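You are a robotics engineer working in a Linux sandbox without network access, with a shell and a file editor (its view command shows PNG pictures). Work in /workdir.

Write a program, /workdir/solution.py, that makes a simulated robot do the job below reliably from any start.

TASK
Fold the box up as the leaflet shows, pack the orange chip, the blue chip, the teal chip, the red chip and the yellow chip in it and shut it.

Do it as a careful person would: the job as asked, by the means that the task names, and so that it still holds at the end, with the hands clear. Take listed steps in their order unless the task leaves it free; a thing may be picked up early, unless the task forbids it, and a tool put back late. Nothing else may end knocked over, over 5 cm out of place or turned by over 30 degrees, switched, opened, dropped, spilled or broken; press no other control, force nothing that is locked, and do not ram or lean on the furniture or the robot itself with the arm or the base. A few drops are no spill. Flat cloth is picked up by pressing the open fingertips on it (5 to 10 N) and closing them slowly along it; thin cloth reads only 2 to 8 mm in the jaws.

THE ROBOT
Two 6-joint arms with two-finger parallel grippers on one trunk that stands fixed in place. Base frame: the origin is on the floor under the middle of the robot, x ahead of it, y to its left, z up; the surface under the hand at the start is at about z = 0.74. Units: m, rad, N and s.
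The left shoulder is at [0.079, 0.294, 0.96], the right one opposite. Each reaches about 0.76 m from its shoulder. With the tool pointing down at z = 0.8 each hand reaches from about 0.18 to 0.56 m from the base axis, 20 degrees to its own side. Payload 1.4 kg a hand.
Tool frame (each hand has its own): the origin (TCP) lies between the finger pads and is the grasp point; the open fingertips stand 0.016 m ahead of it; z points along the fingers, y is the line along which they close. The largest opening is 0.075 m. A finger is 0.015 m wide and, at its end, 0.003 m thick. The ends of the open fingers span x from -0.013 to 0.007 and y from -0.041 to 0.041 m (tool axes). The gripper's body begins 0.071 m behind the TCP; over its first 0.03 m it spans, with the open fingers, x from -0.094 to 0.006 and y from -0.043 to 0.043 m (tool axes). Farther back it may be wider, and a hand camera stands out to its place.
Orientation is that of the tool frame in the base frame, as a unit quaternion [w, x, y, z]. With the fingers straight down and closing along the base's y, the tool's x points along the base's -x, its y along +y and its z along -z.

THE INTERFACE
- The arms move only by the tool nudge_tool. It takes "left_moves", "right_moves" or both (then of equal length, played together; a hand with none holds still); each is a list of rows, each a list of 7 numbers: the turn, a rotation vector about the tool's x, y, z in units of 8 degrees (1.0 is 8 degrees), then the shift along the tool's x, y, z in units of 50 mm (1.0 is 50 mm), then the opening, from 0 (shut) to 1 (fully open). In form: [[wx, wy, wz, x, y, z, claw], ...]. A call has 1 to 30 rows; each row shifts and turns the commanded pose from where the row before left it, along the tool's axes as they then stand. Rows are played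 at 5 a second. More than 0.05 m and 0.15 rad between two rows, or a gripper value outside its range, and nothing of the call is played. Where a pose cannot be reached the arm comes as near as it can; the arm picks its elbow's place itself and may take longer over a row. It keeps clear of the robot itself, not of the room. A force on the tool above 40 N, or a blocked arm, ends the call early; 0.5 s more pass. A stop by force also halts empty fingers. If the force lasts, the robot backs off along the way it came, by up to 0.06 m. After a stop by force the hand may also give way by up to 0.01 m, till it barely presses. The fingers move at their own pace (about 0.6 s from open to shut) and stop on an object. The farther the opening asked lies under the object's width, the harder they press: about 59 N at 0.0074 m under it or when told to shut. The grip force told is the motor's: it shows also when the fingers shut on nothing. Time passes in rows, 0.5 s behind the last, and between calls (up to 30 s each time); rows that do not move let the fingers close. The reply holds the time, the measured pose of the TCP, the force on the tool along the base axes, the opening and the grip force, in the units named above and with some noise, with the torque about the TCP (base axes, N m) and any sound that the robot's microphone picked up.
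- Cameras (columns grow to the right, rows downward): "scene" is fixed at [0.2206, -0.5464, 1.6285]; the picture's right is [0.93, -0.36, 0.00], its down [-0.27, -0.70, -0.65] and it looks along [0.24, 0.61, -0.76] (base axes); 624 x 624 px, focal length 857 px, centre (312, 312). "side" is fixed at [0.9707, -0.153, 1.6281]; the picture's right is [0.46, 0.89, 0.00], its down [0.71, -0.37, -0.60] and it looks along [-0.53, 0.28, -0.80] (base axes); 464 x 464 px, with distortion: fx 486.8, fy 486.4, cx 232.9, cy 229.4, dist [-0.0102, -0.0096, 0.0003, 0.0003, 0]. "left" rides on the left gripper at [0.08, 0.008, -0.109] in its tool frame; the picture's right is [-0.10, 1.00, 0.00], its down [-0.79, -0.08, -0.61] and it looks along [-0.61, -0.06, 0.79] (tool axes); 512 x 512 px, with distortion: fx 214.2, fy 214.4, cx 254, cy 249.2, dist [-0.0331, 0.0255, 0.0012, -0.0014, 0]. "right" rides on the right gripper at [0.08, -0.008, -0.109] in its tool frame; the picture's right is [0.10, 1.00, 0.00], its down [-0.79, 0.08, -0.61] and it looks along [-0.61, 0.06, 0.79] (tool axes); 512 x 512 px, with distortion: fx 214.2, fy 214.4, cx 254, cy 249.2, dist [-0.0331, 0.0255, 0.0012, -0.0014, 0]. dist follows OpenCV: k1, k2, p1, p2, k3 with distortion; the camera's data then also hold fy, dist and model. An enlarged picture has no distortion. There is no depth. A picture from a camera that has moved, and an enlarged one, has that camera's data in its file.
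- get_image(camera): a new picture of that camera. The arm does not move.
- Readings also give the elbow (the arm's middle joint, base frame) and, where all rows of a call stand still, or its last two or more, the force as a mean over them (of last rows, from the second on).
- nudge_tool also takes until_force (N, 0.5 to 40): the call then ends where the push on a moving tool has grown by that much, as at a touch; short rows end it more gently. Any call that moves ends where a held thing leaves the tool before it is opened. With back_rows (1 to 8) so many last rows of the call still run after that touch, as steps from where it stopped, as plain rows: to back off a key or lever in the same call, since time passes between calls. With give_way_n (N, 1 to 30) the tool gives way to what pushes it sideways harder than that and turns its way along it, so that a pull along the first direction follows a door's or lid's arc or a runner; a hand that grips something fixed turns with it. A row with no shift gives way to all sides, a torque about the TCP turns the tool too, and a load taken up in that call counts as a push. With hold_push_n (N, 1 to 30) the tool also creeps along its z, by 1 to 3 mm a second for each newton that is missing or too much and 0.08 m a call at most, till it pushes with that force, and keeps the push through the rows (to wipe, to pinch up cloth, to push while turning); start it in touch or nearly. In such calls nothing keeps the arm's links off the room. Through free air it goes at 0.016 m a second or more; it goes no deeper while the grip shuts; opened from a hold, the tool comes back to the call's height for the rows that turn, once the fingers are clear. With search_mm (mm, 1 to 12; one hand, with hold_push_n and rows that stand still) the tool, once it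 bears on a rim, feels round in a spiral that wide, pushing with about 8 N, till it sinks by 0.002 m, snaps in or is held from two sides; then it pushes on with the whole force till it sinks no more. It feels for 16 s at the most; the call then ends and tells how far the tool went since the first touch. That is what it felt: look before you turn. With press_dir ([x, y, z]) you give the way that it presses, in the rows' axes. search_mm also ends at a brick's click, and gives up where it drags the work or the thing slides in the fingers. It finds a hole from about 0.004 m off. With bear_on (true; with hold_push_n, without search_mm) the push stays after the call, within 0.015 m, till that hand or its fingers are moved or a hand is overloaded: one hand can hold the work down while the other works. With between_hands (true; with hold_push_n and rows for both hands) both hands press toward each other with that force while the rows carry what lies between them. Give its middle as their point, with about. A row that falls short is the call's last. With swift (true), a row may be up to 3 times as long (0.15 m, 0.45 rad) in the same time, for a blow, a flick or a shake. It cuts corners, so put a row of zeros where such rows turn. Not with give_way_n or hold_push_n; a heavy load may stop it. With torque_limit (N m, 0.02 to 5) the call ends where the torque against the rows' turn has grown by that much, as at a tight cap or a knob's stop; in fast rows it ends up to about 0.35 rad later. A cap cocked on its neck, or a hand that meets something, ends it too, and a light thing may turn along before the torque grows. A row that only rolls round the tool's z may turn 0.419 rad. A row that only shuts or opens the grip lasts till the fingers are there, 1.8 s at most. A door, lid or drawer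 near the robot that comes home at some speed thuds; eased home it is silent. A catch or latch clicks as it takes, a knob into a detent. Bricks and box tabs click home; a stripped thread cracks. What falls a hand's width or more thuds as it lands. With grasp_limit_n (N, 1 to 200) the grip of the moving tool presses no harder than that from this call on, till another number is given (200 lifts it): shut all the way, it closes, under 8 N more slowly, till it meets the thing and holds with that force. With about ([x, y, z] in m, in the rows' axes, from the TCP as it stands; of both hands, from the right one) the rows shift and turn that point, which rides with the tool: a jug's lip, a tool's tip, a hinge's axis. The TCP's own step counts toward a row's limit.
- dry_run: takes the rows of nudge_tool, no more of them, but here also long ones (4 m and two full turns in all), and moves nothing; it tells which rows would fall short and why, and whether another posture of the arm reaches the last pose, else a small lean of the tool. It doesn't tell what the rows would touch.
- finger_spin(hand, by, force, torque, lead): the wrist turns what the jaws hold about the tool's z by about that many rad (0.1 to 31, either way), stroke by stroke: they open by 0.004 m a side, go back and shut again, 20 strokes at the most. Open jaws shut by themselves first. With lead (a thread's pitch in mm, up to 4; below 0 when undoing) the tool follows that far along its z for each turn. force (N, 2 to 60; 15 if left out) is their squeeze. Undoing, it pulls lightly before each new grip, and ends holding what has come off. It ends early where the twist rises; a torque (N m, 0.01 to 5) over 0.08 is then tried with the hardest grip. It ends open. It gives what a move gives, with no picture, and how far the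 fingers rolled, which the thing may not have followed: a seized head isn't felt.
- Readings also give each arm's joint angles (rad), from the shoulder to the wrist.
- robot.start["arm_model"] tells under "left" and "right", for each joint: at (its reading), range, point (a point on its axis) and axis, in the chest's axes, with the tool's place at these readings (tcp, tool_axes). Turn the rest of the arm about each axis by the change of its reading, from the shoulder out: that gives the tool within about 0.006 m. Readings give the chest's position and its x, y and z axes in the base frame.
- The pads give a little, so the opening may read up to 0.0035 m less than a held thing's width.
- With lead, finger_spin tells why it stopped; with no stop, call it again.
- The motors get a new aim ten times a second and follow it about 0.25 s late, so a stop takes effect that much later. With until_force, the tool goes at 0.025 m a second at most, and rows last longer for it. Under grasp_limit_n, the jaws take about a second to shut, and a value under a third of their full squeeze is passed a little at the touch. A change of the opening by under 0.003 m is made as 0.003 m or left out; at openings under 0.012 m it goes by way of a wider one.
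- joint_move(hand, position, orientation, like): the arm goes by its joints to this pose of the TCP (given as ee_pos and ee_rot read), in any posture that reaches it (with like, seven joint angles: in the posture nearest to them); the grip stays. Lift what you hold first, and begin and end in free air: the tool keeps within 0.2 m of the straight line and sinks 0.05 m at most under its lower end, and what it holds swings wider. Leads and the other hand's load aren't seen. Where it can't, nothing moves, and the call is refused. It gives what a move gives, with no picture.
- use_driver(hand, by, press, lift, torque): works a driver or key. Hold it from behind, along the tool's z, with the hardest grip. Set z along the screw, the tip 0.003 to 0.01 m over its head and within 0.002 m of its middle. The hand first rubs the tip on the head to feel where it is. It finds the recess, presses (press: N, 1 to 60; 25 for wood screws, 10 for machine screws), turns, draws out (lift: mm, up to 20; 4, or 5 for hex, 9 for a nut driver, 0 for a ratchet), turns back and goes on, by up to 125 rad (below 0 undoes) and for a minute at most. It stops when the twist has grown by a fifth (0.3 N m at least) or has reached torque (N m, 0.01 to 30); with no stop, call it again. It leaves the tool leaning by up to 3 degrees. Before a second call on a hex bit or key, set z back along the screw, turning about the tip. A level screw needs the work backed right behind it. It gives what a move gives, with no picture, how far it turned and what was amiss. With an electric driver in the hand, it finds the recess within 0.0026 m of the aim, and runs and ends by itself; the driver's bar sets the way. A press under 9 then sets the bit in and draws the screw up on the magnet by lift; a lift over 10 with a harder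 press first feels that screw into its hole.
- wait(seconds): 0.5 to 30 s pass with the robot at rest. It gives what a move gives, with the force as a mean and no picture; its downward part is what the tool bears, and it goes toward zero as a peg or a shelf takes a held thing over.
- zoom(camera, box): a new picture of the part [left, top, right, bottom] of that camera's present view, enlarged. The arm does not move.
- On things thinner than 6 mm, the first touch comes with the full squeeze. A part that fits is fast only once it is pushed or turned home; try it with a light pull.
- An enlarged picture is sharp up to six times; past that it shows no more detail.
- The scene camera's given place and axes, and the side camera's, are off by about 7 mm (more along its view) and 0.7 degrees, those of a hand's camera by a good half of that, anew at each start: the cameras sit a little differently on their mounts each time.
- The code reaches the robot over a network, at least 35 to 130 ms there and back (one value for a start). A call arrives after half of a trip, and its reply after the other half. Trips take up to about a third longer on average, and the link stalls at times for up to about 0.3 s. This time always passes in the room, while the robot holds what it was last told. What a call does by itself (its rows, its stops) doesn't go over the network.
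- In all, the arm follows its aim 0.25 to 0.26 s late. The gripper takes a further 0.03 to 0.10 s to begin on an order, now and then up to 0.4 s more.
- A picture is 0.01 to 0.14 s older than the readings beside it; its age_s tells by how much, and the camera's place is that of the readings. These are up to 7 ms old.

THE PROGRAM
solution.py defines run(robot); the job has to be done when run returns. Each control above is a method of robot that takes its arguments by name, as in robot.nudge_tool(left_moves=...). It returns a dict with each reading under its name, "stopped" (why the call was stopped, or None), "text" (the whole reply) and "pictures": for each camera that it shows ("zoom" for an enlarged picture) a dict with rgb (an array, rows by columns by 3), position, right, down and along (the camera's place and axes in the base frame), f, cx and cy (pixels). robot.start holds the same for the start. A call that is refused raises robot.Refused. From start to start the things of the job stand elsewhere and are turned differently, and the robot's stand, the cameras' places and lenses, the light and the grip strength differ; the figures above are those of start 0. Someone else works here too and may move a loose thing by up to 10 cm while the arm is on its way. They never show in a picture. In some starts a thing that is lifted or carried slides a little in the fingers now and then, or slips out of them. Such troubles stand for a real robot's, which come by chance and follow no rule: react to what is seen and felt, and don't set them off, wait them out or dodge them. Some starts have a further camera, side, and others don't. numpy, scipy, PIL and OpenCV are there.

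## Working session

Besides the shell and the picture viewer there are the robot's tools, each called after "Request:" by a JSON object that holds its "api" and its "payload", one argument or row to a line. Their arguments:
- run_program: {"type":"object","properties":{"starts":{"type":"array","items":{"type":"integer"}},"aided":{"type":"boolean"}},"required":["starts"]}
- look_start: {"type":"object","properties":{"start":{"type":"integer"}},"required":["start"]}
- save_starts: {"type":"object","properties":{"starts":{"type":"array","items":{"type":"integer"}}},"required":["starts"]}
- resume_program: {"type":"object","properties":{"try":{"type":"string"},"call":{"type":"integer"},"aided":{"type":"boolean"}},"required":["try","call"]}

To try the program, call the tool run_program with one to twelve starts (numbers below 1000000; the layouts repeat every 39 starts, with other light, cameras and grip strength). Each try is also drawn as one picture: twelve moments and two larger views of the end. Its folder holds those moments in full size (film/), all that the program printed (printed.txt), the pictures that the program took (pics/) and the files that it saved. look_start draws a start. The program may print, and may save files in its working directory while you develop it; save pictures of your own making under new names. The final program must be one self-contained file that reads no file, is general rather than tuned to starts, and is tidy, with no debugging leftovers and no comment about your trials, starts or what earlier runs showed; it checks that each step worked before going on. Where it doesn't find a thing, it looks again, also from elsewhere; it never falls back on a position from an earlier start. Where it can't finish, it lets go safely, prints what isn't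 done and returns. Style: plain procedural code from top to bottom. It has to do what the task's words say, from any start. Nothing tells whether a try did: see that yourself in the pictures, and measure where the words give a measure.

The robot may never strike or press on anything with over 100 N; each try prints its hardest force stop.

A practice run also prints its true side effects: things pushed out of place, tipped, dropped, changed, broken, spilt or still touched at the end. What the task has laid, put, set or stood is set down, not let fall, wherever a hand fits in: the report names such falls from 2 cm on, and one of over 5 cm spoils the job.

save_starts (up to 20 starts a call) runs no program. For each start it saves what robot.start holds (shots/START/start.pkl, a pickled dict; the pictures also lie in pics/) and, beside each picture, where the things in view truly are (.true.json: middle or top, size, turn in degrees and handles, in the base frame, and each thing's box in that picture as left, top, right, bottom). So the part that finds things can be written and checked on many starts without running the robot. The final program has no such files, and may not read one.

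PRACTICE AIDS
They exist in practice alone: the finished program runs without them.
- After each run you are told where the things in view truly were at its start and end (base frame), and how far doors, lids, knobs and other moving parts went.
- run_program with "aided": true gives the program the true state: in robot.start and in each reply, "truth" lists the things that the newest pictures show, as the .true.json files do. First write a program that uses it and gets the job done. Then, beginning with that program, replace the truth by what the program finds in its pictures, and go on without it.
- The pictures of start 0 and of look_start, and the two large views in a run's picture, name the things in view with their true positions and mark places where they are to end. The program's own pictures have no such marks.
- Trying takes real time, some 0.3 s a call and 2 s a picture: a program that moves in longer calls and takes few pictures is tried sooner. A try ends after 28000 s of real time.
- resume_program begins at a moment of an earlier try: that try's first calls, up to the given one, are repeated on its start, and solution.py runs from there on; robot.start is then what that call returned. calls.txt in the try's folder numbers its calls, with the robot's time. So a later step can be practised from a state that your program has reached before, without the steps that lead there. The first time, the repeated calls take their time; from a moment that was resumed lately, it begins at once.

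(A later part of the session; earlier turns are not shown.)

```bash
cd /workdir/src; cat e_*.py z_*.py
```

```text
# ---------------------------------------------------------------- packing

# Where the chips go on the box's floor, in their order: the back row first, then the front row.
SPOTS = {"orange": (-0.044, 0.034), "blue": (0.044, 0.034), "teal": (0, 0.034), "red": (-0.033, -0.022), "yellow": (0.033, -0.022)}


def chip_grip(point, heading, dz=0.0):
    """The right hand's pose for a chip whose underside has its middle at point."""
    return tip_at(point + (0.006 + dz) * UP, tool_axes(heading, D(far_pitch(point, 36))), (0.003, 0, TIP))


def make_room():
    """Push the first two chips apart by opening the jaws between them."""
    T = chip_grip(apply(BOX["pose"], (*SPOTS["teal"], CARD / 2)), yaw_of(BOX["pose"]) + math.pi / 2)
    hover("right", T, 0.02, 0.062)
    settle("right", lifted(T, 0.025))
    move("right", [T] * 2)
    move("right", [T] * 6, np.linspace(0.02, 0.057, 6))
    hover("right", T, 0.05, 0.062)


def put_chip(colour, chip):
    point = chip[:3, 3]
    headings = sorted((yaw_of(chip) + k * math.pi / 2 for k in range(4)), key=lambda a: -math.cos(a - radial("right", point) - 0.2))
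    rise("right", 0.062)
    heading = next((a for a in headings[:3] if can_go("right", [chip_grip(point, a, 0.06), chip_grip(point, a, -0.003)])), None)
    if heading is None:
        raise Stuck(f"the {colour} chip is out of reach")
    T = chip_grip(point, heading)
    hover("right", T, 0.07, 0.062)
    settle("right", lifted(T, 0.025))
    move("right", [T] * 2)
    move("right", [T] * 4, 0, grasp_limit_n=200)
    if abs(read_gap("right") - CHIP_WIDTH) > 0.005:
        raise Blocked("the fingers missed the chip")
    inside = in_box(point)
    move("right", lifted(T, TABLE + (0.054 if inside else 0.036) - point[2]), step=0.008, holding=True)
    # The chip travels low, and rises only to cross the front wall.
    T = chip_grip(apply(BOX["pose"], (*SPOTS[colour], CARD / 2)), yaw_of(BOX["pose"]) + math.pi / 2, 0.0005)
    if not inside:
        ahead = shifted(T, BOX["pose"][:3, 1] * (-0.125 - SPOTS[colour][1]))
        move("right", lifted(ahead, 0.033), holding=True)
        settle("right", lifted(ahead, 0.051), holding=True)
    settle("right", lifted(T, 0.05), holding=True)
    settle("right", lifted(T, 0.02), holding=True)
    move("right", [T] * 3, holding=True)
    move("right", [T] * 3, 0.055)
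    hover("right", T, None, 0.062)


def pack(colour):
    for _ in range(4):
        if colour == "teal":
            attempt(make_room)
        attempt(put_chip, colour, find_chip(colour))
        chip = sight_chip(look(hand="right"), colour, BOX["pose"][:3, 3], 0.06)
        if chip is not None and in_box(chip[:3, 3], 0.015):
            return
    raise Stuck(f"the {colour} chip is not in the box")


# ---------------------------------------------------------------- shutting

def lower_lid():
    """The left hand raises the back wall and lowers the lid; the right fences the box and tucks the flap inside."""
    pose, gap = BOX["pose"], 0.07
    presser, corner, ahead = (0.004, -gap / 2 - 0.002, TIP), (-0.005, 0, TIP), pose[:3, 1]

    def on_lid(back, lid, along=0.06, lean=32):
        face = panel_frames(pose, {"back wall": back, "lid": lid})["lid"]
        point = (apply(face, (0, 0.114 + along, -CARD / 2)) if back + lid >= 90
                 else apply(face, (0, 0.2422, -CARD / 2)) - (0.128 - along) * UP)
        return tip_at(point, tool_axes(yaw_of(pose), D(28), -D(lean)), presser)

    def in_front(y, z, pitch=41):
        return pose @ tip_at(np.array([0, y, z]), tool_axes(math.pi / 2, D(pitch)), corner)

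    def on_flap(lid, flap, along):
        face = panel_frames(np.eye(4), {"back wall": 90, "lid": lid, "flap": flap})["flap"]
        return in_front(*apply(face, (0, 0.2422 + along, -CARD / 2))[1:])

    hover("right", in_front(-0.088, 0.035, 50), 0.06, 0.062)
    settle("right", in_front(-0.078, 0.035, 50))
    move("right", in_front(-0.07, 0.035, 50))
    # A lid that is bent already is pushed next to its crease, or its wings would come down on the ears.
    back, lid, flap = (BOX["angles"][name] for name in ("back wall", "lid", "flap"))
    back, lid, along = (back + lid, 0, 0.1) if lid < 15 else (back, min(lid, 56), 0.006)
    behind = shifted(on_lid(back, lid, along), ahead * 0.015)
    move("left", lifted(behind, 0.04), gap)
    settle("left", behind)
    move("left", [on_lid(a, lid, along) for a in np.linspace(back, 90, 8)])
    move("left", [on_lid(90, lid + 4 * t, along + (0.06 - along) * t) for t in (0.3, 0.6, 1, 1)])
    for along in (0.024, 0.019, 0.029):
        move("left", [on_lid(90, a, lean=32 if a < 50 else 35) for a in (10, 18, 26, 34, 42, 50, 56, 62, 66, 66) if a > lid + 4])
        move("right", [in_front(-0.095, 0.055, 48), in_front(-0.095, 0.09)])
        settle("right", on_flap(65, flap - 18, along))
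        keys = [(65, flap, 0), (65, (flap + 95) / 2, 2), (66, 95, 4), (67, 114, 5), (71, 114, 5), (71, 114, 5)]
        move("right", [on_flap(a, b, along) for a, b, _ in keys], load=[(-force * ahead, corner) for *_, force in keys], step=0.006)
        move("left", [on_lid(90, a, lean=30) for a in (69, 72, 75, 78, 78, 78)], load=[(force * UP, presser) for force in (3, 5, 8, 12, 12, 12)])
        if apply(inverse(pose) @ true_pose("left"), presser)[2] < 0.0625:
            break
        lid = 60
        move("left", [on_lid(90, 66, lean=35)] * 2)
    else:
        raise Blocked("the flap does not go in")
    move("right", [in_front(-0.075, 0.066), in_front(-0.1, 0.07)])
    move("left", [on_lid(90, a, lean=25) for a in (82, 86, 90, 90)], load=(10 * UP, presser))
    wait(20)
    move("left", [shifted(on_lid(90, 90, lean=25), z * (UP + ahead / 2)) for z in (0, 0.005, 0.01, 0.02, 0.03, 0.05, 0.08)])


def shut():
    for _ in range(3):
        attempt(lower_lid)
        park("left")
        BOX["angles"].update(GUESSES[-1])
        look("back wall", "lid", "flap", hand="right")
        if BOX["angles"]["back wall"] > 80 and BOX["angles"]["lid"] > 84:
            return
    raise Stuck("the lid does not stay shut")


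# ---------------------------------------------------------------- the job

# Where the box is put for each step, so that the hands reach it: x, y, its turn in degrees, and the room it needs in front.
FOR_SIDES = (0.375, 0.4, -45, 0.17)
FOR_FRONT_EARS = (0.4, 0.28, 22, 0.19)
FOR_FRONT_WALL = (0.345, 0.235, 22, 0.135)
FOR_RIGHT_WING = (0.35, 0.228, 18, 0.075)
FOR_LEFT_WING = (0.35, 0.245, -28, 0.075)
FOR_BACK_WALL = (0.39, 0.25, 0, 0.075)
FOR_PACKING = (0.365, 0.19, -27, 0.072)


def clear_of_board(station):
    """The station's pose, swung about the left shoulder as far as it takes to keep off the chips' board."""
    x, y, degrees, room = station
    front = [(across, -ahead, 0) for across in np.linspace(-0.1, 0.1, 11) for ahead in (room, room - 0.03)]
    poses = [hinge(SHOULDER["left"], UP, D(swing)) @ flat_pose(x, y, D(degrees)) for swing in range(25)]
    return next((pose for pose in poses if not on_board(apply(pose, front))), poses[-1])


def fold_sides():
    if max(BOX["angles"]["left side"], BOX["angles"]["right side"]) < 76:
        name, station = first_side()
        bring(station, 0.025, how=slide)
        curl(name, 0.045, 79, 150, station)
    station = clear_of_board(FOR_SIDES)
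    bring(station)
    curl(min(("left side", "right side"), key=BOX["angles"].get), 0.045, 79, 150, station)


def fold_ears():
    for end, station in (("back", FOR_SIDES), ("front", FOR_FRONT_EARS)):
        station = clear_of_board(station)
        bring(station)
        fold_ear(f"right {end} ear", station)
        fold_ear(f"left {end} ear", station)
    for name in ("right side", "left side"):
        attempt(square_up, name)
        look(name)


def fold_front_wall():
    def wrapped():
        return BOX["angles"]["front wall"] > 78 and BOX["angles"]["wall top"] + BOX["angles"]["inner wall"] > 150

    pushes = [(25, 28), (40, 32), (14, 32), (200, 34)]
    for _ in range(7):
        if not wrapped():
            if BOX["angles"]["front wall"] < 12:
                BOX["angles"].update({"wall top": BOX["angles"]["wall top"] + BOX["angles"]["inner wall"], "inner wall": 0})
                curl("wall top", 0.0483, 64, 135, clear_of_board(FOR_FRONT_EARS))
            bring(clear_of_board(FOR_FRONT_WALL))
            park("left")
            look("front wall", hand="right")
            NOW["clicks"] = 0
            attempt(wrap_wall)
            park("right")
        elif pushes:
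            attempt(seat_tabs, *pushes.pop(0))
        look("front wall", "wall top", "inner wall")
        if wrapped() and NOW["clicks"] >= 2:
            BOX.update(wrapped=True, angles={**BOX["angles"], **WRAPPED})
            return
    raise Stuck("the tabs did not click into their slots" if wrapped() else "the front wall does not stay wrapped")


def crease_lid():
    curl("right wing", 0.037, 85, 146, clear_of_board(FOR_RIGHT_WING))
    curl("left wing", 0.037, 85, 146, clear_of_board(FOR_LEFT_WING))
    # The flap is left short of square: its spring against the inner wall is what holds the lid shut.
    curl("flap", 0.0366, 55, 112, clear_of_board(FOR_BACK_WALL))


def fold_back_wall():
    raise_back(clear_of_board(FOR_BACK_WALL))


def ready_to_pack():
    bring(clear_of_board(FOR_PACKING))
    park("left", 0.16)
    look(hand="right")


def persist(step, *args):
    """Run a step; where a move between its checked parts is stopped, clear the hands and take the step up again."""
    for _ in range(3):
        try:
            return step(*args)
        except Blocked:
            clear_hands()
    return step(*args)


def clear_hands():
    for hand in ("right", "left"):
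        attempt(let_go, hand)
        attempt(park, hand, 0.16)


def run(robot):
    wake(robot)
    steps = [("find the blank", calibrate), ("find the chips", find_board), ("fold the sides", fold_sides), ("fold the ears", fold_ears),
             ("fold the front wall", fold_front_wall),
             ("crease the wings and the flap", crease_lid), ("raise the back wall", fold_back_wall),
             ("put the box ready", ready_to_pack), *[(f"pack the {colour} chip", pack, colour) for colour in SPOTS], ("shut the lid", shut)]
    for done, (_, step, *args) in enumerate(steps):
        try:
            persist(step, *args)
        except (Stuck, Blocked, robot.Refused) as trouble:
            print(f"Stopped: {trouble}. Not done: {', '.join(name for name, *_ in steps[done:])}.")
            break
    else:
        print("The box is folded, packed and shut.")
    clear_hands()
# ---------------------------------------------------------------- dev hooks
import glob, os, pickle, sys, traceback
DEV = dict(calls=0, truth=[], ang={}, n=0, resume=None)
def log(*a):
    with open("log.txt", "a") as f: print(*a, file=f)
TRUE_NAME = {n: "box " + n.replace("flap", "lid flap").replace(" wing", " lid wing") for n in NAMES[1:]}
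def absorb(r):
    if not isinstance(r, dict) or not r.get("truth"): return
    DEV["truth"] = r["truth"]
    for t in r["truth"]:
        for n, tn in TRUE_NAME.items():
            if t["name"] == tn: DEV["ang"][n] = t["now"]; DEV.setdefault("when", {})[n] = DEV["calls"]
        if t["name"] == "box": DEV["pose"] = flat_pose(*t["centre"][:2], D(t["yaw"])); DEV["tilt"] = t["tilt"]
        if t["name"].endswith("chip"): DEV[t["name"]] = t
class Spy:
    def __init__(self, robot): self.r = robot; self.start = robot.start; self.Refused = robot.Refused
    def __getattr__(self, k):
        def call(**kw):
            DEV["calls"] += 1; r = getattr(self.r, k)(**kw); absorb(r)
            if k == "joint_move": log("   sync", DEV["calls"], kw["hand"], "was off", (twist_of(inverse(ARMS[kw["hand"]]["aim"]) @ read_pose(kw["hand"])) * [57, 57, 57, 1e3, 1e3, 1e3]).round(1), r["stopped"] or ""); DEV["time"] = r["time"]
            if k == "nudge_tool":
                DEV["time"] = r["time"]
                note = " ".join(l for l in r["text"].split("\n") if l and not re.match(r"(stops so|time|left_|right_|chest|truth|\w+ joints allow)", l))
                if note and "passed its limit" not in note: log("   >", DEV["calls"], note[:DEV.get("long", 400 if "held" in note else 70)])
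            if k == "wait": DEV["time"] = r["time"]
            return r
        return call
STOP_AT = None
_take_view = take_view
def take_view(hand, points):
    view = _take_view(hand, points); os.makedirs("views", exist_ok=True); DEV["views"] = DEV.get("views", 0) + 1
    f = sys._getframe(1); who = []
    while f: who.append(f); f = f.f_back
    kind = next(f for f in who if f.f_code.co_name in ("look", "sight_blank", "find_blank", "find_chip", "find_board") and "hand" in f.f_locals or f.f_code.co_name.startswith("find_"))
    pickle.dump(dict(view={k: v for k, v in view.items() if k not in ("maps", "gradients", "free")}, kind={"sight_blank": "cal", "find_chip": "chip", "find_board": "board"}.get(kind.f_code.co_name, kind.f_code.co_name),
                     names=kind.f_locals.get("names"), colour=kind.f_locals.get("colour"), before=dict(BOX, angles=dict(BOX["angles"])), truth=DEV["truth"], board=dict(BOARD), gauge=DEV.get("gauge"),
                     true_pose=DEV.get("pose"), true_angles=dict(DEV["ang"]), when=dict(DEV.get("when", {})), call=DEV["calls"]), open(f"views/{DEV['calls']:04d}.pkl", "wb"))
    return view
def brief(ang): return " ".join(f"{''.join(w[0] for w in n.split()) if ' ' in n else n}={a:.0f}" for n, a in ang.items() if abs(a) > 1.5)
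def save_state():
    pics = {k: dict(p, rgb=np.zeros((len(p["rgb"]), 1, 3), np.uint8)) for k, p in NOW["robot"].start["pictures"].items()}
    pickle.dump(dict(ARMS=ARMS, BOX=BOX, BOARD=BOARD, CHIPS=CHIPS, DEV=DEV, NOW={k: v for k, v in NOW.items() if k != "robot"}, name=DEV["step"], pictures=pics), open(f"state_{DEV['calls']:04d}.pkl", "wb"))
_look = look
def look(*names, hand="left"):
    before, call, n = BOX["pose"], DEV["calls"], DEV.get("views", 0); r = _look(*names, hand=hand); save_state(); out = []
    for name in names:
        t = DEV["ang"].get(name) if DEV.get("when", {}).get(name, 0) > call else None; a = BOX["angles"][name]
        out.append(f"{''.join(w[0] for w in name.split())}{a:.0f}" + ("?" if t is None and "gauge" in DEV else "" if t is None or abs(t - a) < 4 else f"/{t:.0f}"))
    moved = (inverse(before) @ BOX["pose"])[:2, 3] * 1000
    if np.linalg.norm(moved) > 6: out.append("mv%.0f,%.0f" % tuple(moved))
    if "gauge" in DEV:
        e = inverse(DEV["pose"]) @ DEV["gauge"] @ BOX["pose"]
        if np.linalg.norm(e[:2, 3]) > .0035 or abs(yaw_of(e)) > .02: out.append("err%.0f,%.0f,%.0f" % (*e[:2, 3] * 1000, math.degrees(yaw_of(e))))
        if DEV["tilt"]: out.append(f"tilt{DEV['tilt']}")
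    log("L", DEV["calls"], DEV.pop("last", "")[:12].replace("roll_up", "r").replace("sweep_ear", "e").replace(":True", "+").replace(":False", "") + "(" + " ".join(out) + ")" + "*" * (DEV["views"] - n - 1))
    log("#", DEV["calls"], BOX["pose"][:2, 3].round(3), round(math.degrees(yaw_of(BOX["pose"]))), brief(BOX["angles"]), "| true", brief(DEV["ang"]))
    return r
_sight_chip = sight_chip
def sight_chip(view, colour, near, reach):
    c = _sight_chip(view, colour, near, reach); t = DEV.get(colour + " chip")
    log("   ", colour, "none" if c is None else ("in %.0f,%.0f,%.0f" % (*apply(inverse(BOX["pose"]), c[:3, 3])[:2] * 1000, (math.degrees(yaw_of(c) - yaw_of(BOX["pose"])) + 45) % 90 - 45) if in_box(c[:3, 3]) else "at %.0f,%.0f" % tuple(c[:2, 3] * 1000))
        + (" e%.0f,%.0f,%.0f" % tuple((apply(DEV["gauge"], c[:3, 3]) + .008 * UP - t["centre"]) * 1000) + (f" tilt{t['tilt']}" if t["tilt"] else "") if t and "gauge" in DEV else ""))
    return c
_persist = persist
def persist(step, *args):
    name = " ".join([step.__name__, *args])
    if DEV["resume"]:
        if DEV["resume"] != name: return
        DEV["resume"] = None
    if STOP_AT == name: raise Stuck("dev stop")
    DEV["step"] = name; save_state()
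    log(f"== {name} @{DEV['calls']} t={DEV.get('time', 0):.0f} lv", *[round(a["level"] * 1000) for a in ARMS.values()])
    def traced(*a):
        try: return step(*a)
        except Exception as e:
            log("   ERR", repr(e)[:120], [(f.name, f.lineno) for f in traceback.extract_tb(e.__traceback__)][1:5]); raise
    _persist(traced, *args)
    if name == "calibrate" and "pose" in DEV:
        DEV["gauge"] = DEV["pose"] @ inverse(BOX["pose"]); log("   gauge", ((DEV["pose"] - BOX["pose"])[:2, 3] * 1000).round(), round(math.degrees(yaw_of(DEV["gauge"])), 1))
_wake = wake
def wake(robot):
    spy = Spy(robot); absorb(robot.start); NOW["robot"] = spy
    if robot.start["time"] == 0: _wake(spy)
    if robot.start["time"] > 0:
        states = [pickle.load(open(f, "rb")) for f in sorted(glob.glob("/workdir/runs/*_start" + os.getcwd().split("start")[-1] + "/state_*.pkl"))[::-1][:400]]
        s = min((s for s in states if s["DEV"].get("time")), key=lambda s: abs(s["DEV"]["time"] - robot.start["time"]))
        ARMS.update(s["ARMS"]); BOX.update(s["BOX"]); BOARD.update(s["BOARD"]); CHIPS.update(s["CHIPS"]); DEV.update(s["DEV"], resume=s["name"]); NOW.update(s["NOW"]); spy.start = dict(robot.start, pictures=s["pictures"])
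        for a in ARMS.values(): a.setdefault("level", 0.0); a.setdefault("unsure", True)
        log("resume dt", robot.start["time"] - s["DEV"]["time"])
        if abs(s["DEV"]["time"] - robot.start["time"]) > 1.5:
            log("inexact resume"); r = robot.start; NOW["reply"] = r
            for h, a in ARMS.items():
                a.update(aim=read_pose(h), gap=min(read_gap(h), OPEN), trim=a["bias"]); spy.joint_move(hand=h, position=r[h + "_ee_pos"], orientation=r[h + "_ee_rot"], like=r[h + "_joint angles"])
            absorb(r)
def keep(rgb):
    DEV["shown"] = DEV.get("shown", 0) + 1; cv2.imwrite(f"s{DEV['shown']:02d}.png", rgb[..., ::-1])
def show(hand, box=(130, 90, 380, 340)): keep(NOW["robot"].zoom(camera=hand, box=list(box))["pictures"]["zoom"]["rgb"])
def spring(h):
    q = ik(h, read_pose(h)); T, J = fk(h, q); tau = (q - ik(h, ARMS[h]["aim"]) + ARMS[h]["bias"]) / SOFT
    p = apply(T, (0, 0, TIP)); M = np.array([np.r_[np.cross(a, p - o), a] for o, a in J]); w = np.array([1, 1, 1, 5, 5, 5.])
    return np.linalg.lstsq(np.r_[M * w[:, None], np.c_[np.zeros((3, 3)), np.eye(3) * 3]], np.r_[tau * w, 0, 0, 0], rcond=None)[0][:3]
def tell(tag, h, name, *names):
    C = crease_frame(name, DEV["pose"]); T = inverse(C) @ true_pose(h); g = read_gap(h); tips = sorted((apply(T, (.004, k * g / 2, TIP)) * 1000 for k in (1, -1)), key=lambda p: p[0])
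    log("  ", tag, "I", tips[0].round(1), "O", tips[1][::2].round(1), "psi", round(math.degrees(math.atan2(T[0, 2], -T[2, 2]))), "F", (C[:3, :3].T @ spring(h)).round(), "box", (DEV["pose"][:2, 3] * 1000).round(), round(NOW["reply"][h + "_contact_force"][2]), "G", round(read_grip(h)), f"g{g*1000:.1f}", *[DEV["ang"].get(n) for n in (name, *names)], f"tilt{DEV['tilt']}" if DEV["tilt"] else "")
_attempt = attempt
def attempt(step, *args, **options):
    def traced(*a, **k):
        try: return step(*a, **k)
        except Blocked as e:
            log("   BLOCKED", step.__name__, re.sub(r"stopped in | hand|the force on the tool passed its limit at|\(the re.*", "", str(e))[:70], [f.lineno for f in traceback.extract_tb(e.__traceback__)][1:3]); raise
    r = _attempt(traced, *args, **options)
    if step is not view_from_above: DEV["last"] = step.__name__ + ("" if r is None else f":{r}")
    return r
_fit_arms = fit_arms
def fit_arms(sightings):
    e = _fit_arms(sightings)
    if len(sightings) > 16 and sightings[-1][0] == "left":
        log("   cal", len(e), "right", sum(s[0] == "right" for s in sightings), "worst", np.sort(e)[-4:].round())
        for h, a in ARMS.items(): log("#  ", h, np.degrees(a["offsets"]).round(1), (a["shift"][:2, 3] * 1000).round(), (twist_of(inverse(a["told_mount"]) @ a["mount"]) * [57, 57, 57, 1e3, 1e3, 1e3]).round(1))
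    return e
def peek(tag, names=("back wall", "lid", "flap", "right wing", "left wing"), cams=("side", "scene"), half=0.13, kept=True):
    for cam in cams:
        if cam in NOW["robot"].start["pictures"]:
            p = NOW["robot"].start["pictures"][cam]; c = apply(inverse(camera_pose(p)), apply(DEV["pose"], (0, 0.01, .04))); u, v = project(p, c); h = half * p["f"] / c[2]; n = len(p["rgb"])
            u, v = np.clip((u, v), h, n - h); rgb = NOW["robot"].zoom(camera=cam, box=[int(u - h), int(v - h), int(u + h), int(v + h)])["pictures"]["zoom"]["rgb"].copy()
            if kept: cv2.putText(rgb, str(tag), (4, 24), 0, .9, (255, 255, 0), 2); keep(rgb); kept = False
    call = DEV["calls"] - len(cams)
    log("  ", tag, *[f"{n[0]}{n.split()[-1][0]}={DEV['ang'].get(n)}" + "?" * (DEV["when"].get(n, 0) <= call) for n in names], "box", (DEV["pose"][:2, 3] * 1000).round(), round(math.degrees(yaw_of(DEV["pose"]))), f"tilt{DEV['tilt']}" if DEV["tilt"] else "",
        *[x for h in ARMS for x in (h[0], (apply(inverse(DEV["pose"]) @ true_pose(h), (0, 0, TIP)) * 1000).round(), (DEV["pose"][:3, :3].T @ spring(h)).round())])
```

```bash
cd /workdir/src; cat c_cam.py c_to_look.py c_see_chips.py
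```

```text
# ---------------------------------------------------------------- cameras

def camera_pose(pic):
    u, _, vt = np.linalg.svd(np.array([pic["right"], pic["down"], pic["along"]], float).T)
    return frame(u @ vt, pic["position"])


def project(pic, points):
    """Column and row of points that are given in the camera's own axes."""
    x, y = (points[..., k] / np.maximum(points[..., 2], 1e-3) for k in (0, 1))
    if "dist" in pic:
        k1, k2, p1, p2, k3 = pic["dist"]
        x, y = np.clip(x, -2, 2), np.clip(y, -2, 2)
        r2 = x * x + y * y
        g = 1 + r2 * (k1 + r2 * (k2 + r2 * k3))
        x, y = x * g + 2 * p1 * x * y + p2 * (r2 + 2 * x * x), y * g + p1 * (r2 + 2 * y * y) + 2 * p2 * x * y
    return np.stack([pic["cx"] - 0.5 + pic["f"] * x, pic["cy"] - 0.5 + pic.get("fy", pic["f"]) * y], -1)


def wake(robot):
    NOW.update(robot=robot, reply=robot.start, clicks=0)
    for hand in SHOULDER:
        mount = inverse(read_pose(hand)) @ camera_pose(robot.start["pictures"][hand])
        ARMS[hand] = dict(aim=read_pose(hand), gap=OPEN, trim=np.zeros(6), bias=np.zeros(6), offsets=np.zeros(6),
                          shift=np.eye(4), level=0.0, unsure=False, mount=mount, told_mount=mount)


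def hand_camera(hand, q):
    """Where the hand's camera really is, for joint angles that include the sag."""
    arm = ARMS[hand]
    return arm["shift"] @ fk(hand, q + arm["offsets"])[0] @ arm["mount"]


def view_pose(hand, target, distance, heading, pitch, lean=0.0):
    """The tool pose from which the hand's camera sees target well above the fingertips."""
    R, mount = tool_axes(heading, pitch, lean), ARMS[hand]["mount"]
    return frame(R, target - R @ (mount[:3, 3] + distance * mount[:3, :3] @ unit((0, -0.42, 1))))


def take_view(hand, points):
    """An enlarged picture of these points by the hand's camera, with the camera's calibrated pose."""
    arm, whole = ARMS[hand], NOW["robot"].start["pictures"][hand]
    size = len(whole["rgb"])
    uv = np.clip(project(whole, apply(inverse(true_pose(hand) @ arm["mount"]), points)), 0, (size, 0.62 * size))
    half = int(np.clip(np.ptp(uv, axis=0).max() / 2, 45, size / 2))
    u, v = (int(k) for k in np.clip((uv.min(0) + uv.max(0)) / 2, half, size - half))
    pic = NOW["robot"].zoom(camera=hand, box=[u - half, v - half, u + half, v + half])["pictures"]["zoom"]
    q = ik(hand, camera_pose(pic) @ inverse(arm["told_mount"]))
    q = q + sag(*fk(hand, q))
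    return prepare(dict(pic, hand=hand, joints=q, pose=hand_camera(hand, q), mount=arm["mount"]))


def view_from_above(hand, target, reach, turned=0, height=0.11):
    """Put the hand's camera over target and enlarge what lies within reach of it; turned is from the radial."""
    rise(hand)
    for share in (1, 0.7, 0.4, 0):
        for extra in (0, 10, -10, 20, -20, 30):
            out, swing = D(np.clip((radius(hand, target) - 0.38) * 110, -17, 28) + extra), turned * share
            poses = [view_pose(hand, target, d, radial(hand, target) + swing, D(12) + out * math.cos(swing), -out * math.sin(swing))
                     for d in np.arange(0.05 + 1.6 * reach, 0.7, 0.02)]
            T = next((T for T in poses if T[2, 3] > TABLE + TIP + height), poses[-1])
            if margin(hand, T) > 0.1 and T[0, 3] > 0.24 and T[1, 3] * np.sign(SHOULDER[hand][1]) > -0.12 and can_go(hand, [T]):
                move(hand, [T] * 3, OPEN)
                return take_view(hand, target + [(1.15 * reach * math.cos(a), 1.15 * reach * math.sin(a), 0) for a in np.arange(8) * math.pi / 4])
    raise Blocked(f"the {hand} camera finds no place to look from")
# ---------------------------------------------------------------- calibrating and looking

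def find_blank():
    """Look over the table's left half, from one place after another, until the flat blank shows."""
    for x, y, turned in ((0.42, 0.22, 0), (0.42, 0.1, -0.5), (0.42, 0.33, 0.6), (0.55, 0.25, 0), (0.42, 0.45, 0)):
        view = attempt(view_from_above, "left", np.array([x, y, TABLE]), 0.23, turned, 0.16)
        fit = view and fit_blank(view, flat_pose(x, y - MIDDLE[1], 0), 0.2, 180)
        if fit:
            BOX["pose"] = shifted(fit["pose"], (view["pose"] - fit["view"]["pose"])[:3, 3] * (1, 1, 0))
            return
    raise Stuck("the blank is not to be seen")


def survey_poses(hand, count):
    """Tool poses of all sorts from which the hand's camera sees the flat blank, in an order that keeps the ways short."""
    rng, poses = np.random.default_rng(len(hand) + count), []
    for k in range(4000):
        target = apply(BOX["pose"], (rng.uniform(-0.06, 0.06), rng.uniform(-0.06, 0.16), 0))
        wide = k / 4000
        T = view_pose(hand, target, rng.uniform(0.24, 0.34 + 0.6 * wide), radial(hand, target) + rng.uniform(-1.5, 1.5),
                      rng.uniform(-0.35, 0.7), rng.uniform(-0.65, 0.65))
        if 0.09 < T[2, 3] - TABLE < 0.26 and 0.29 < T[0, 3] < 0.5 and abs(T[1, 3] - SHOULDER[hand][1]) < 0.45 and margin(hand, T) > 0.2:
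            poses.append(T)
        if len(poses) == count:
            break
    return sorted(poses, key=lambda T: ik(hand, T)[5])


def fit_arms(sightings):
    """Fit both arms' joint offsets, camera mounts and stands, and the blank's place, to the cameras' sightings of the blank."""
    start = BOX["pose"]
    spread = np.r_[np.tile(np.r_[np.radians([0.7, 0.5, 0.5, 2, 2, 2, 0.3, 0.3, 0.3]), [0.003] * 3, 0.005, 0.005], 2), 0.1, 0.1, 0.3]

    def errors(x):
        x = x * spread
        for hand, own in zip(SHOULDER, (x[:14], x[14:28])):
            ARMS[hand].update(offsets=own[:6], mount=ARMS[hand]["told_mount"] @ twist(own[6:12]), shift=frame(p=(*own[12:], 0)))
        BOX["pose"] = start @ flat_pose(*x[28:], z=0)
        return np.array([weight @ twist_of(inverse(BOX["pose"] @ seen) @ hand_camera(hand, q)) for hand, q, seen, weight in sightings])

    def robust(x):
        e = errors(x)
        size = np.sum(e * e, 1, keepdims=True) / 12 + 1e-9
        return np.r_[(e * np.sqrt(np.log1p(size) / size)).ravel(), x]

    x = least_squares(lambda x: np.r_[errors(x).ravel() * 0.3, x], np.zeros(31), max_nfev=6).x
    return np.linalg.norm(errors(least_squares(robust, x, max_nfev=12).x), axis=1)


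def sight_blank(hand, count, sightings):
    for T in survey_poses(hand, count):
        if can_go(hand, [T]):
            move(hand, [T] * 3, OPEN)
            view = take_view(hand, apply(BOX["pose"], OUTLINE * 1.15))
            fit = fit_blank(view, BOX["pose"], 0.07, 12)
            if fit:
                noise = np.linalg.inv(fit["information"][:6, :6]) + np.diag(np.repeat([D(0.12), 0.0006], 3) ** 2)
                sightings.append((hand, view["joints"], inverse(fit["pose"]) @ fit["view"]["pose"], np.linalg.cholesky(np.linalg.inv(noise)).T))
                if sum(s[0] == hand for s in sightings) in (1, 2, 4):
                    fit_arms(sightings)
    park(hand)


def calibrate():
    """Find the blank, and learn from views of it where the hands and their cameras really are."""
    for _ in range(3):
        park("right")
        find_blank()
        park("left")
        sightings = []
        for hand, count in (("left", 10), ("right", 14), ("left", 6)):
            sight_blank(hand, count, sightings)
        if len(sightings) >= 12:
            errors, hands = fit_arms(sightings), np.array([s[0] for s in sightings])
            if all((errors[hands == hand] < 6).sum() >= max(6, 0.75 * (hands == hand).sum()) for hand in SHOULDER):
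                return
    raise Stuck("the hands' cameras do not agree on the blank")


def viewpoints(hand, names):
    """Where to aim for these creases, and the turns from the radial to look from: first across the crease, then unlike that."""
    target = apply(BOX["pose"], (0, 0.03, 0.01))
    if not names:
        return target, [0, 0.6, -0.6, 0]
    crease = apply(panel_frames(BOX["pose"], BOX["angles"])[names[0]], PANELS[names[0]][1])
    target = target + 0.7 * (crease - target)
    if hand == "right" or "ear" in names[0]:
        return target, [0, 0.6, -0.6, 0]
    across = {turned: math.cos(radial(hand, target) + turned - yaw_of(crease_frame(names[0], BOX["pose"]))) for turned in (0, 0.5, -0.5, 1, -1)}
    first = max(across, key=lambda turned: abs(across[turned]) + 0.25 * (across[turned] < 0) - 0.25 * abs(turned))
    return target, [first] + sorted(across, key=lambda turned: -abs(across[turned] - across[first]) - 0.2 * abs(turned - first))[:3]


def look(*names, hand="left"):
    """Bring the box's pose and these creases' angles up to date, looking again from elsewhere in doubt. Gives the last view."""
    height, fits = 0.11 if BOX["angles"]["back wall"] < 10 and "back wall" not in names else 0.17, []
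    for k in range(4):
        target, turns = viewpoints(hand, names)
        view = attempt(view_from_above, hand, target, 0.19 if fits or k == 0 else 0.28, turns[k], height)
        found = view and fit_box(view, names)
        if not found:
            continue
        doubt = np.linalg.norm((found["pose"] - BOX["pose"])[:3, 3]) > 0.05 or found["share"] < 0.56
        fits.append(found)
        fit, lead = fit_creases(fits, names) if names else (found, math.inf)
        BOX["pose"] = fit["pose"]
        if not doubt and lead > 10 or len(fits) == 3:
            break
    if not fits:
        raise Stuck("the box is not to be seen")
    BOX["angles"] = fit["angles"]
    return fit["view"]


def find_board():
    """Find the chips, and under them their board."""
    middle = np.array([0.42, -0.08, TABLE + BOARD_HEIGHT + CHIP_HEIGHT])
    for turned in (0, 0.5, -0.5, 0):
        view = view_from_above("right", middle, 0.24, turned)
        seen = squares(view, flat_pose(*middle[:2], 0, middle[2]), 0.26, np.radians(range(0, 90, 6)), 0.002)
        seen = {colour: pose[:3, 3] for colour, (worth, pose) in seen.items() if worth > 0.28}
        CHIPS.update(seen)
        if seen:
            middle = np.median(list(seen.values()), 0)
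            BOARD["pose"], share = fit_board(view, middle)
            if len(seen) == len(HUES) and share > 0.4:
                break
    park("right")
    if not BOARD:
        raise Stuck("the chips are not to be seen")


def find_chip(colour):
    """The pose of a chip's underside: from close by where it was last seen, else from farther off and from other sides."""
    places = [(CHIPS.get(colour, BOARD["pose"][:3, 3]), 0.13, 0), (BOARD["pose"][:3, 3], 0.24, 0.5), (BOX["pose"][:3, 3], 0.2, 0),
              (BOARD["pose"][:3, 3], 0.24, -0.5), (np.array([0.42, 0.05, TABLE]), 0.28, 0), (np.array([0.42, -0.3, TABLE]), 0.28, 0)]
    for middle, reach, turned in places:
        for _ in range(2):
            view = attempt(view_from_above, "right", middle, reach, turned, 0.11 if middle[1] < 0.1 else 0.17)
            chip = view and sight_chip(view, colour, middle, reach)
            if chip is None:
                break
            CHIPS[colour] = chip[:3, 3]
            if reach < 0.15 or in_box(CHIPS[colour]):
                return chip
            middle, reach = CHIPS[colour], 0.13
    raise Stuck(f"the {colour} chip is not to be seen")
# ---------------------------------------------------------------- seeing the chips

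CHIP_WIDTH, CHIP_HEIGHT = 0.05, 0.016
BOARD_HALF, BOARD_HEIGHT = np.array([0.09, 0.13]), 0.009
HUES = {"red": 4, "orange": 25, "yellow": 44, "teal": 173, "blue": 207}
BOARD = {}
CHIPS = {}


def in_box(point, border=0.0):
    x, y, _ = apply(inverse(BOX["pose"]), point)
    return abs(x) < 0.095 - border and abs(y) < 0.064 - border


def on_board(points):
    """The share of these points that lie over the chips' board."""
    return (abs(apply(inverse(BOARD["pose"]), points)[:, :2]) < BOARD_HALF).all(1).mean()


def bed(point):
    """The height of the underside of a chip that lies here."""
    if in_box(point):
        return TABLE + CARD
    return TABLE + BOARD_HEIGHT * min(1, 1.4 * on_board([point + (x, y, 0) for x in (-0.02, 0, 0.02) for y in (-0.02, 0, 0.02)]))


def colour_numbers(rgb):
    """For each pixel the place in HUES of its colour, or -1. Bright light bleaches orange and yellow toward higher hues."""
    hue, saturation, value = cv2.split(cv2.cvtColor(rgb / 255, cv2.COLOR_RGB2HSV))
    hue = hue - 28 * (0.8 - saturation) * ((hue > 16) & (hue < 90))
    off = abs((hue[..., None] - np.float32(list(HUES.values())) + 180) % 360 - 180)
    nearest = off.argmin(2)
    least = np.where(value > 0.93, np.take((0.3, 0.28, 0.1, 0.2, 0.2), nearest), np.take((0.4, 0.54, 0.42, 0.3, 0.3), nearest))
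    return np.where((off.min(2) < 20) & (saturation > least), nearest, -1)


def squares(view, plane, reach, yaws, step):
    """For each colour, the worth and the pose of the square on this plane that looks most like a chip's top."""
    n, half = round((reach + CHIP_WIDTH) / step), round(CHIP_WIDTH / 2 / step)
    grid = np.dstack([*np.meshgrid(*[np.arange(-n, n + 1) * step] * 2), np.zeros((2 * n + 1,) * 2)])
    uv = np.float32(project(view, apply(inverse(view["pose"]) @ plane, grid)))
    frames = np.array(list(panel_frames(BOX["pose"], BOX["angles"]).values()))
    shown = ~hidden(apply(plane, grid).reshape(-1, 3), view["pose"][:3, 3], frames).reshape(grid.shape[:2])
    shown = shown * cv2.remap(np.float32(view["free"]), uv, None, cv2.INTER_NEAREST)
    rgb = cv2.remap(cv2.GaussianBlur(np.float32(view["rgb"]), (0, 0), 0.8), uv, None, cv2.INTER_LINEAR)
    top = np.float32(np.dstack([rgb * shown[..., None], shown]))
    edge, length = max(1, round(0.002 / step)), half // 3 * 2 + 1

    def mean(picture, size):
        total = cv2.blur(picture, size)
        rgb = total[..., :3] / (total[..., 3:] + 1e-6)
        return rgb, np.log(abs(rgb) + 10) @ np.float32([[0.15, 1.3, 0], [0.15, -1.3, 1], [0.15, 0, -1]]), total[..., 3]

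    best = {}
    for yaw in yaws:
        picture = cv2.warpAffine(top, cv2.getRotationMatrix2D((n, n), math.degrees(yaw), 1), top.shape[:2])
        rgb, middle, filled = mean(picture, (2 * (half - edge) + 1,) * 2)
        total = count = 0
        for axis in (0, 1):
            _, strip, whole = mean(picture, (length, edge)[::1 - 2 * axis] if edge % 2 else (length, edge + 1)[::1 - 2 * axis])
            for side in (1, -1):
                def at(values, inset, along):
                    return np.roll(values, (side * (half - inset), along), (axis, 1 - axis))

                for along in (-half * 3 // 5, 0, half * 3 // 5):
                    inner, good = at(strip, edge, along), np.minimum(at(whole, edge, along), at(whole, -edge, along)) > 0.9
                    contrast, uneven = (np.linalg.norm(inner - other, axis=2) for other in (at(strip, -edge, along), middle))
                    total, count = total + good * (np.sqrt(np.minimum(contrast, 0.6)) - 1.5 * np.minimum(uneven, 0.6)), count + good
        worth, numbers = np.where(filled > 0.45, total / (0.7 * count + 3.6), -1), colour_numbers(rgb)
        for k, colour in enumerate(HUES):
            own = np.where(numbers == k, worth, -1)
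            v, u = np.unravel_index(own.argmax(), own.shape)
            if own[v, u] > best.get(colour, (0,))[0]:
                best[colour] = (own[v, u], plane @ flat_pose(0, 0, yaw, 0) @ frame(p=grid[v, u]))
    return best


def sight_chip(view, colour, near, reach):
    """The pose of this chip's underside, if the view shows it within reach of near. Bare wood and card can pass for a dull orange."""
    pose = flat_pose(*near[:2], 0)
    for reach, yaws, step in ((reach, range(0, 90, 6), 0.002), (0.014, range(-6, 7, 3), 0.002), (0.003, range(-3, 4), 0.001)):
        pose[2, 3] = bed(pose[:3, 3]) + CHIP_HEIGHT
        worth, pose = squares(view, pose, reach, np.radians(yaws), step).get(colour, (0, pose))
    return lifted(pose, -CHIP_HEIGHT) if worth > {"orange": 0.3, "yellow": 0.25, "red": 0.2}.get(colour, 0.12) else None


def fit_board(view, middle):
    """The pose of the board that lies about here, and the share of its outline that shows on edges."""
    corners = np.array([(1, -1, 0), (1, 1, 0), (-1, 1, 0), (-1, -1, 0)]) * np.r_[BOARD_HALF, 0]
    sides = np.roll(corners, -1, 0) - corners
    points, along = np.concatenate([corners + t * sides for t in np.arange(0.025, 1, 0.05)]), np.tile(sides * 4, (20, 1))

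    def outline(pose):
        return apply(pose, points), along @ pose[:3, :3].T

    start = flat_pose(*middle[:2], 0, TABLE + BOARD_HEIGHT)
    poses = search(view, *outline(start), start, 0.07, 90, 1, 6)
    shares = [read_map(view, 1, *pixels(view, *outline(pose))).mean() / 0.7 for pose in poses]
    return poses[int(np.argmax(shares))], max(shares)
```

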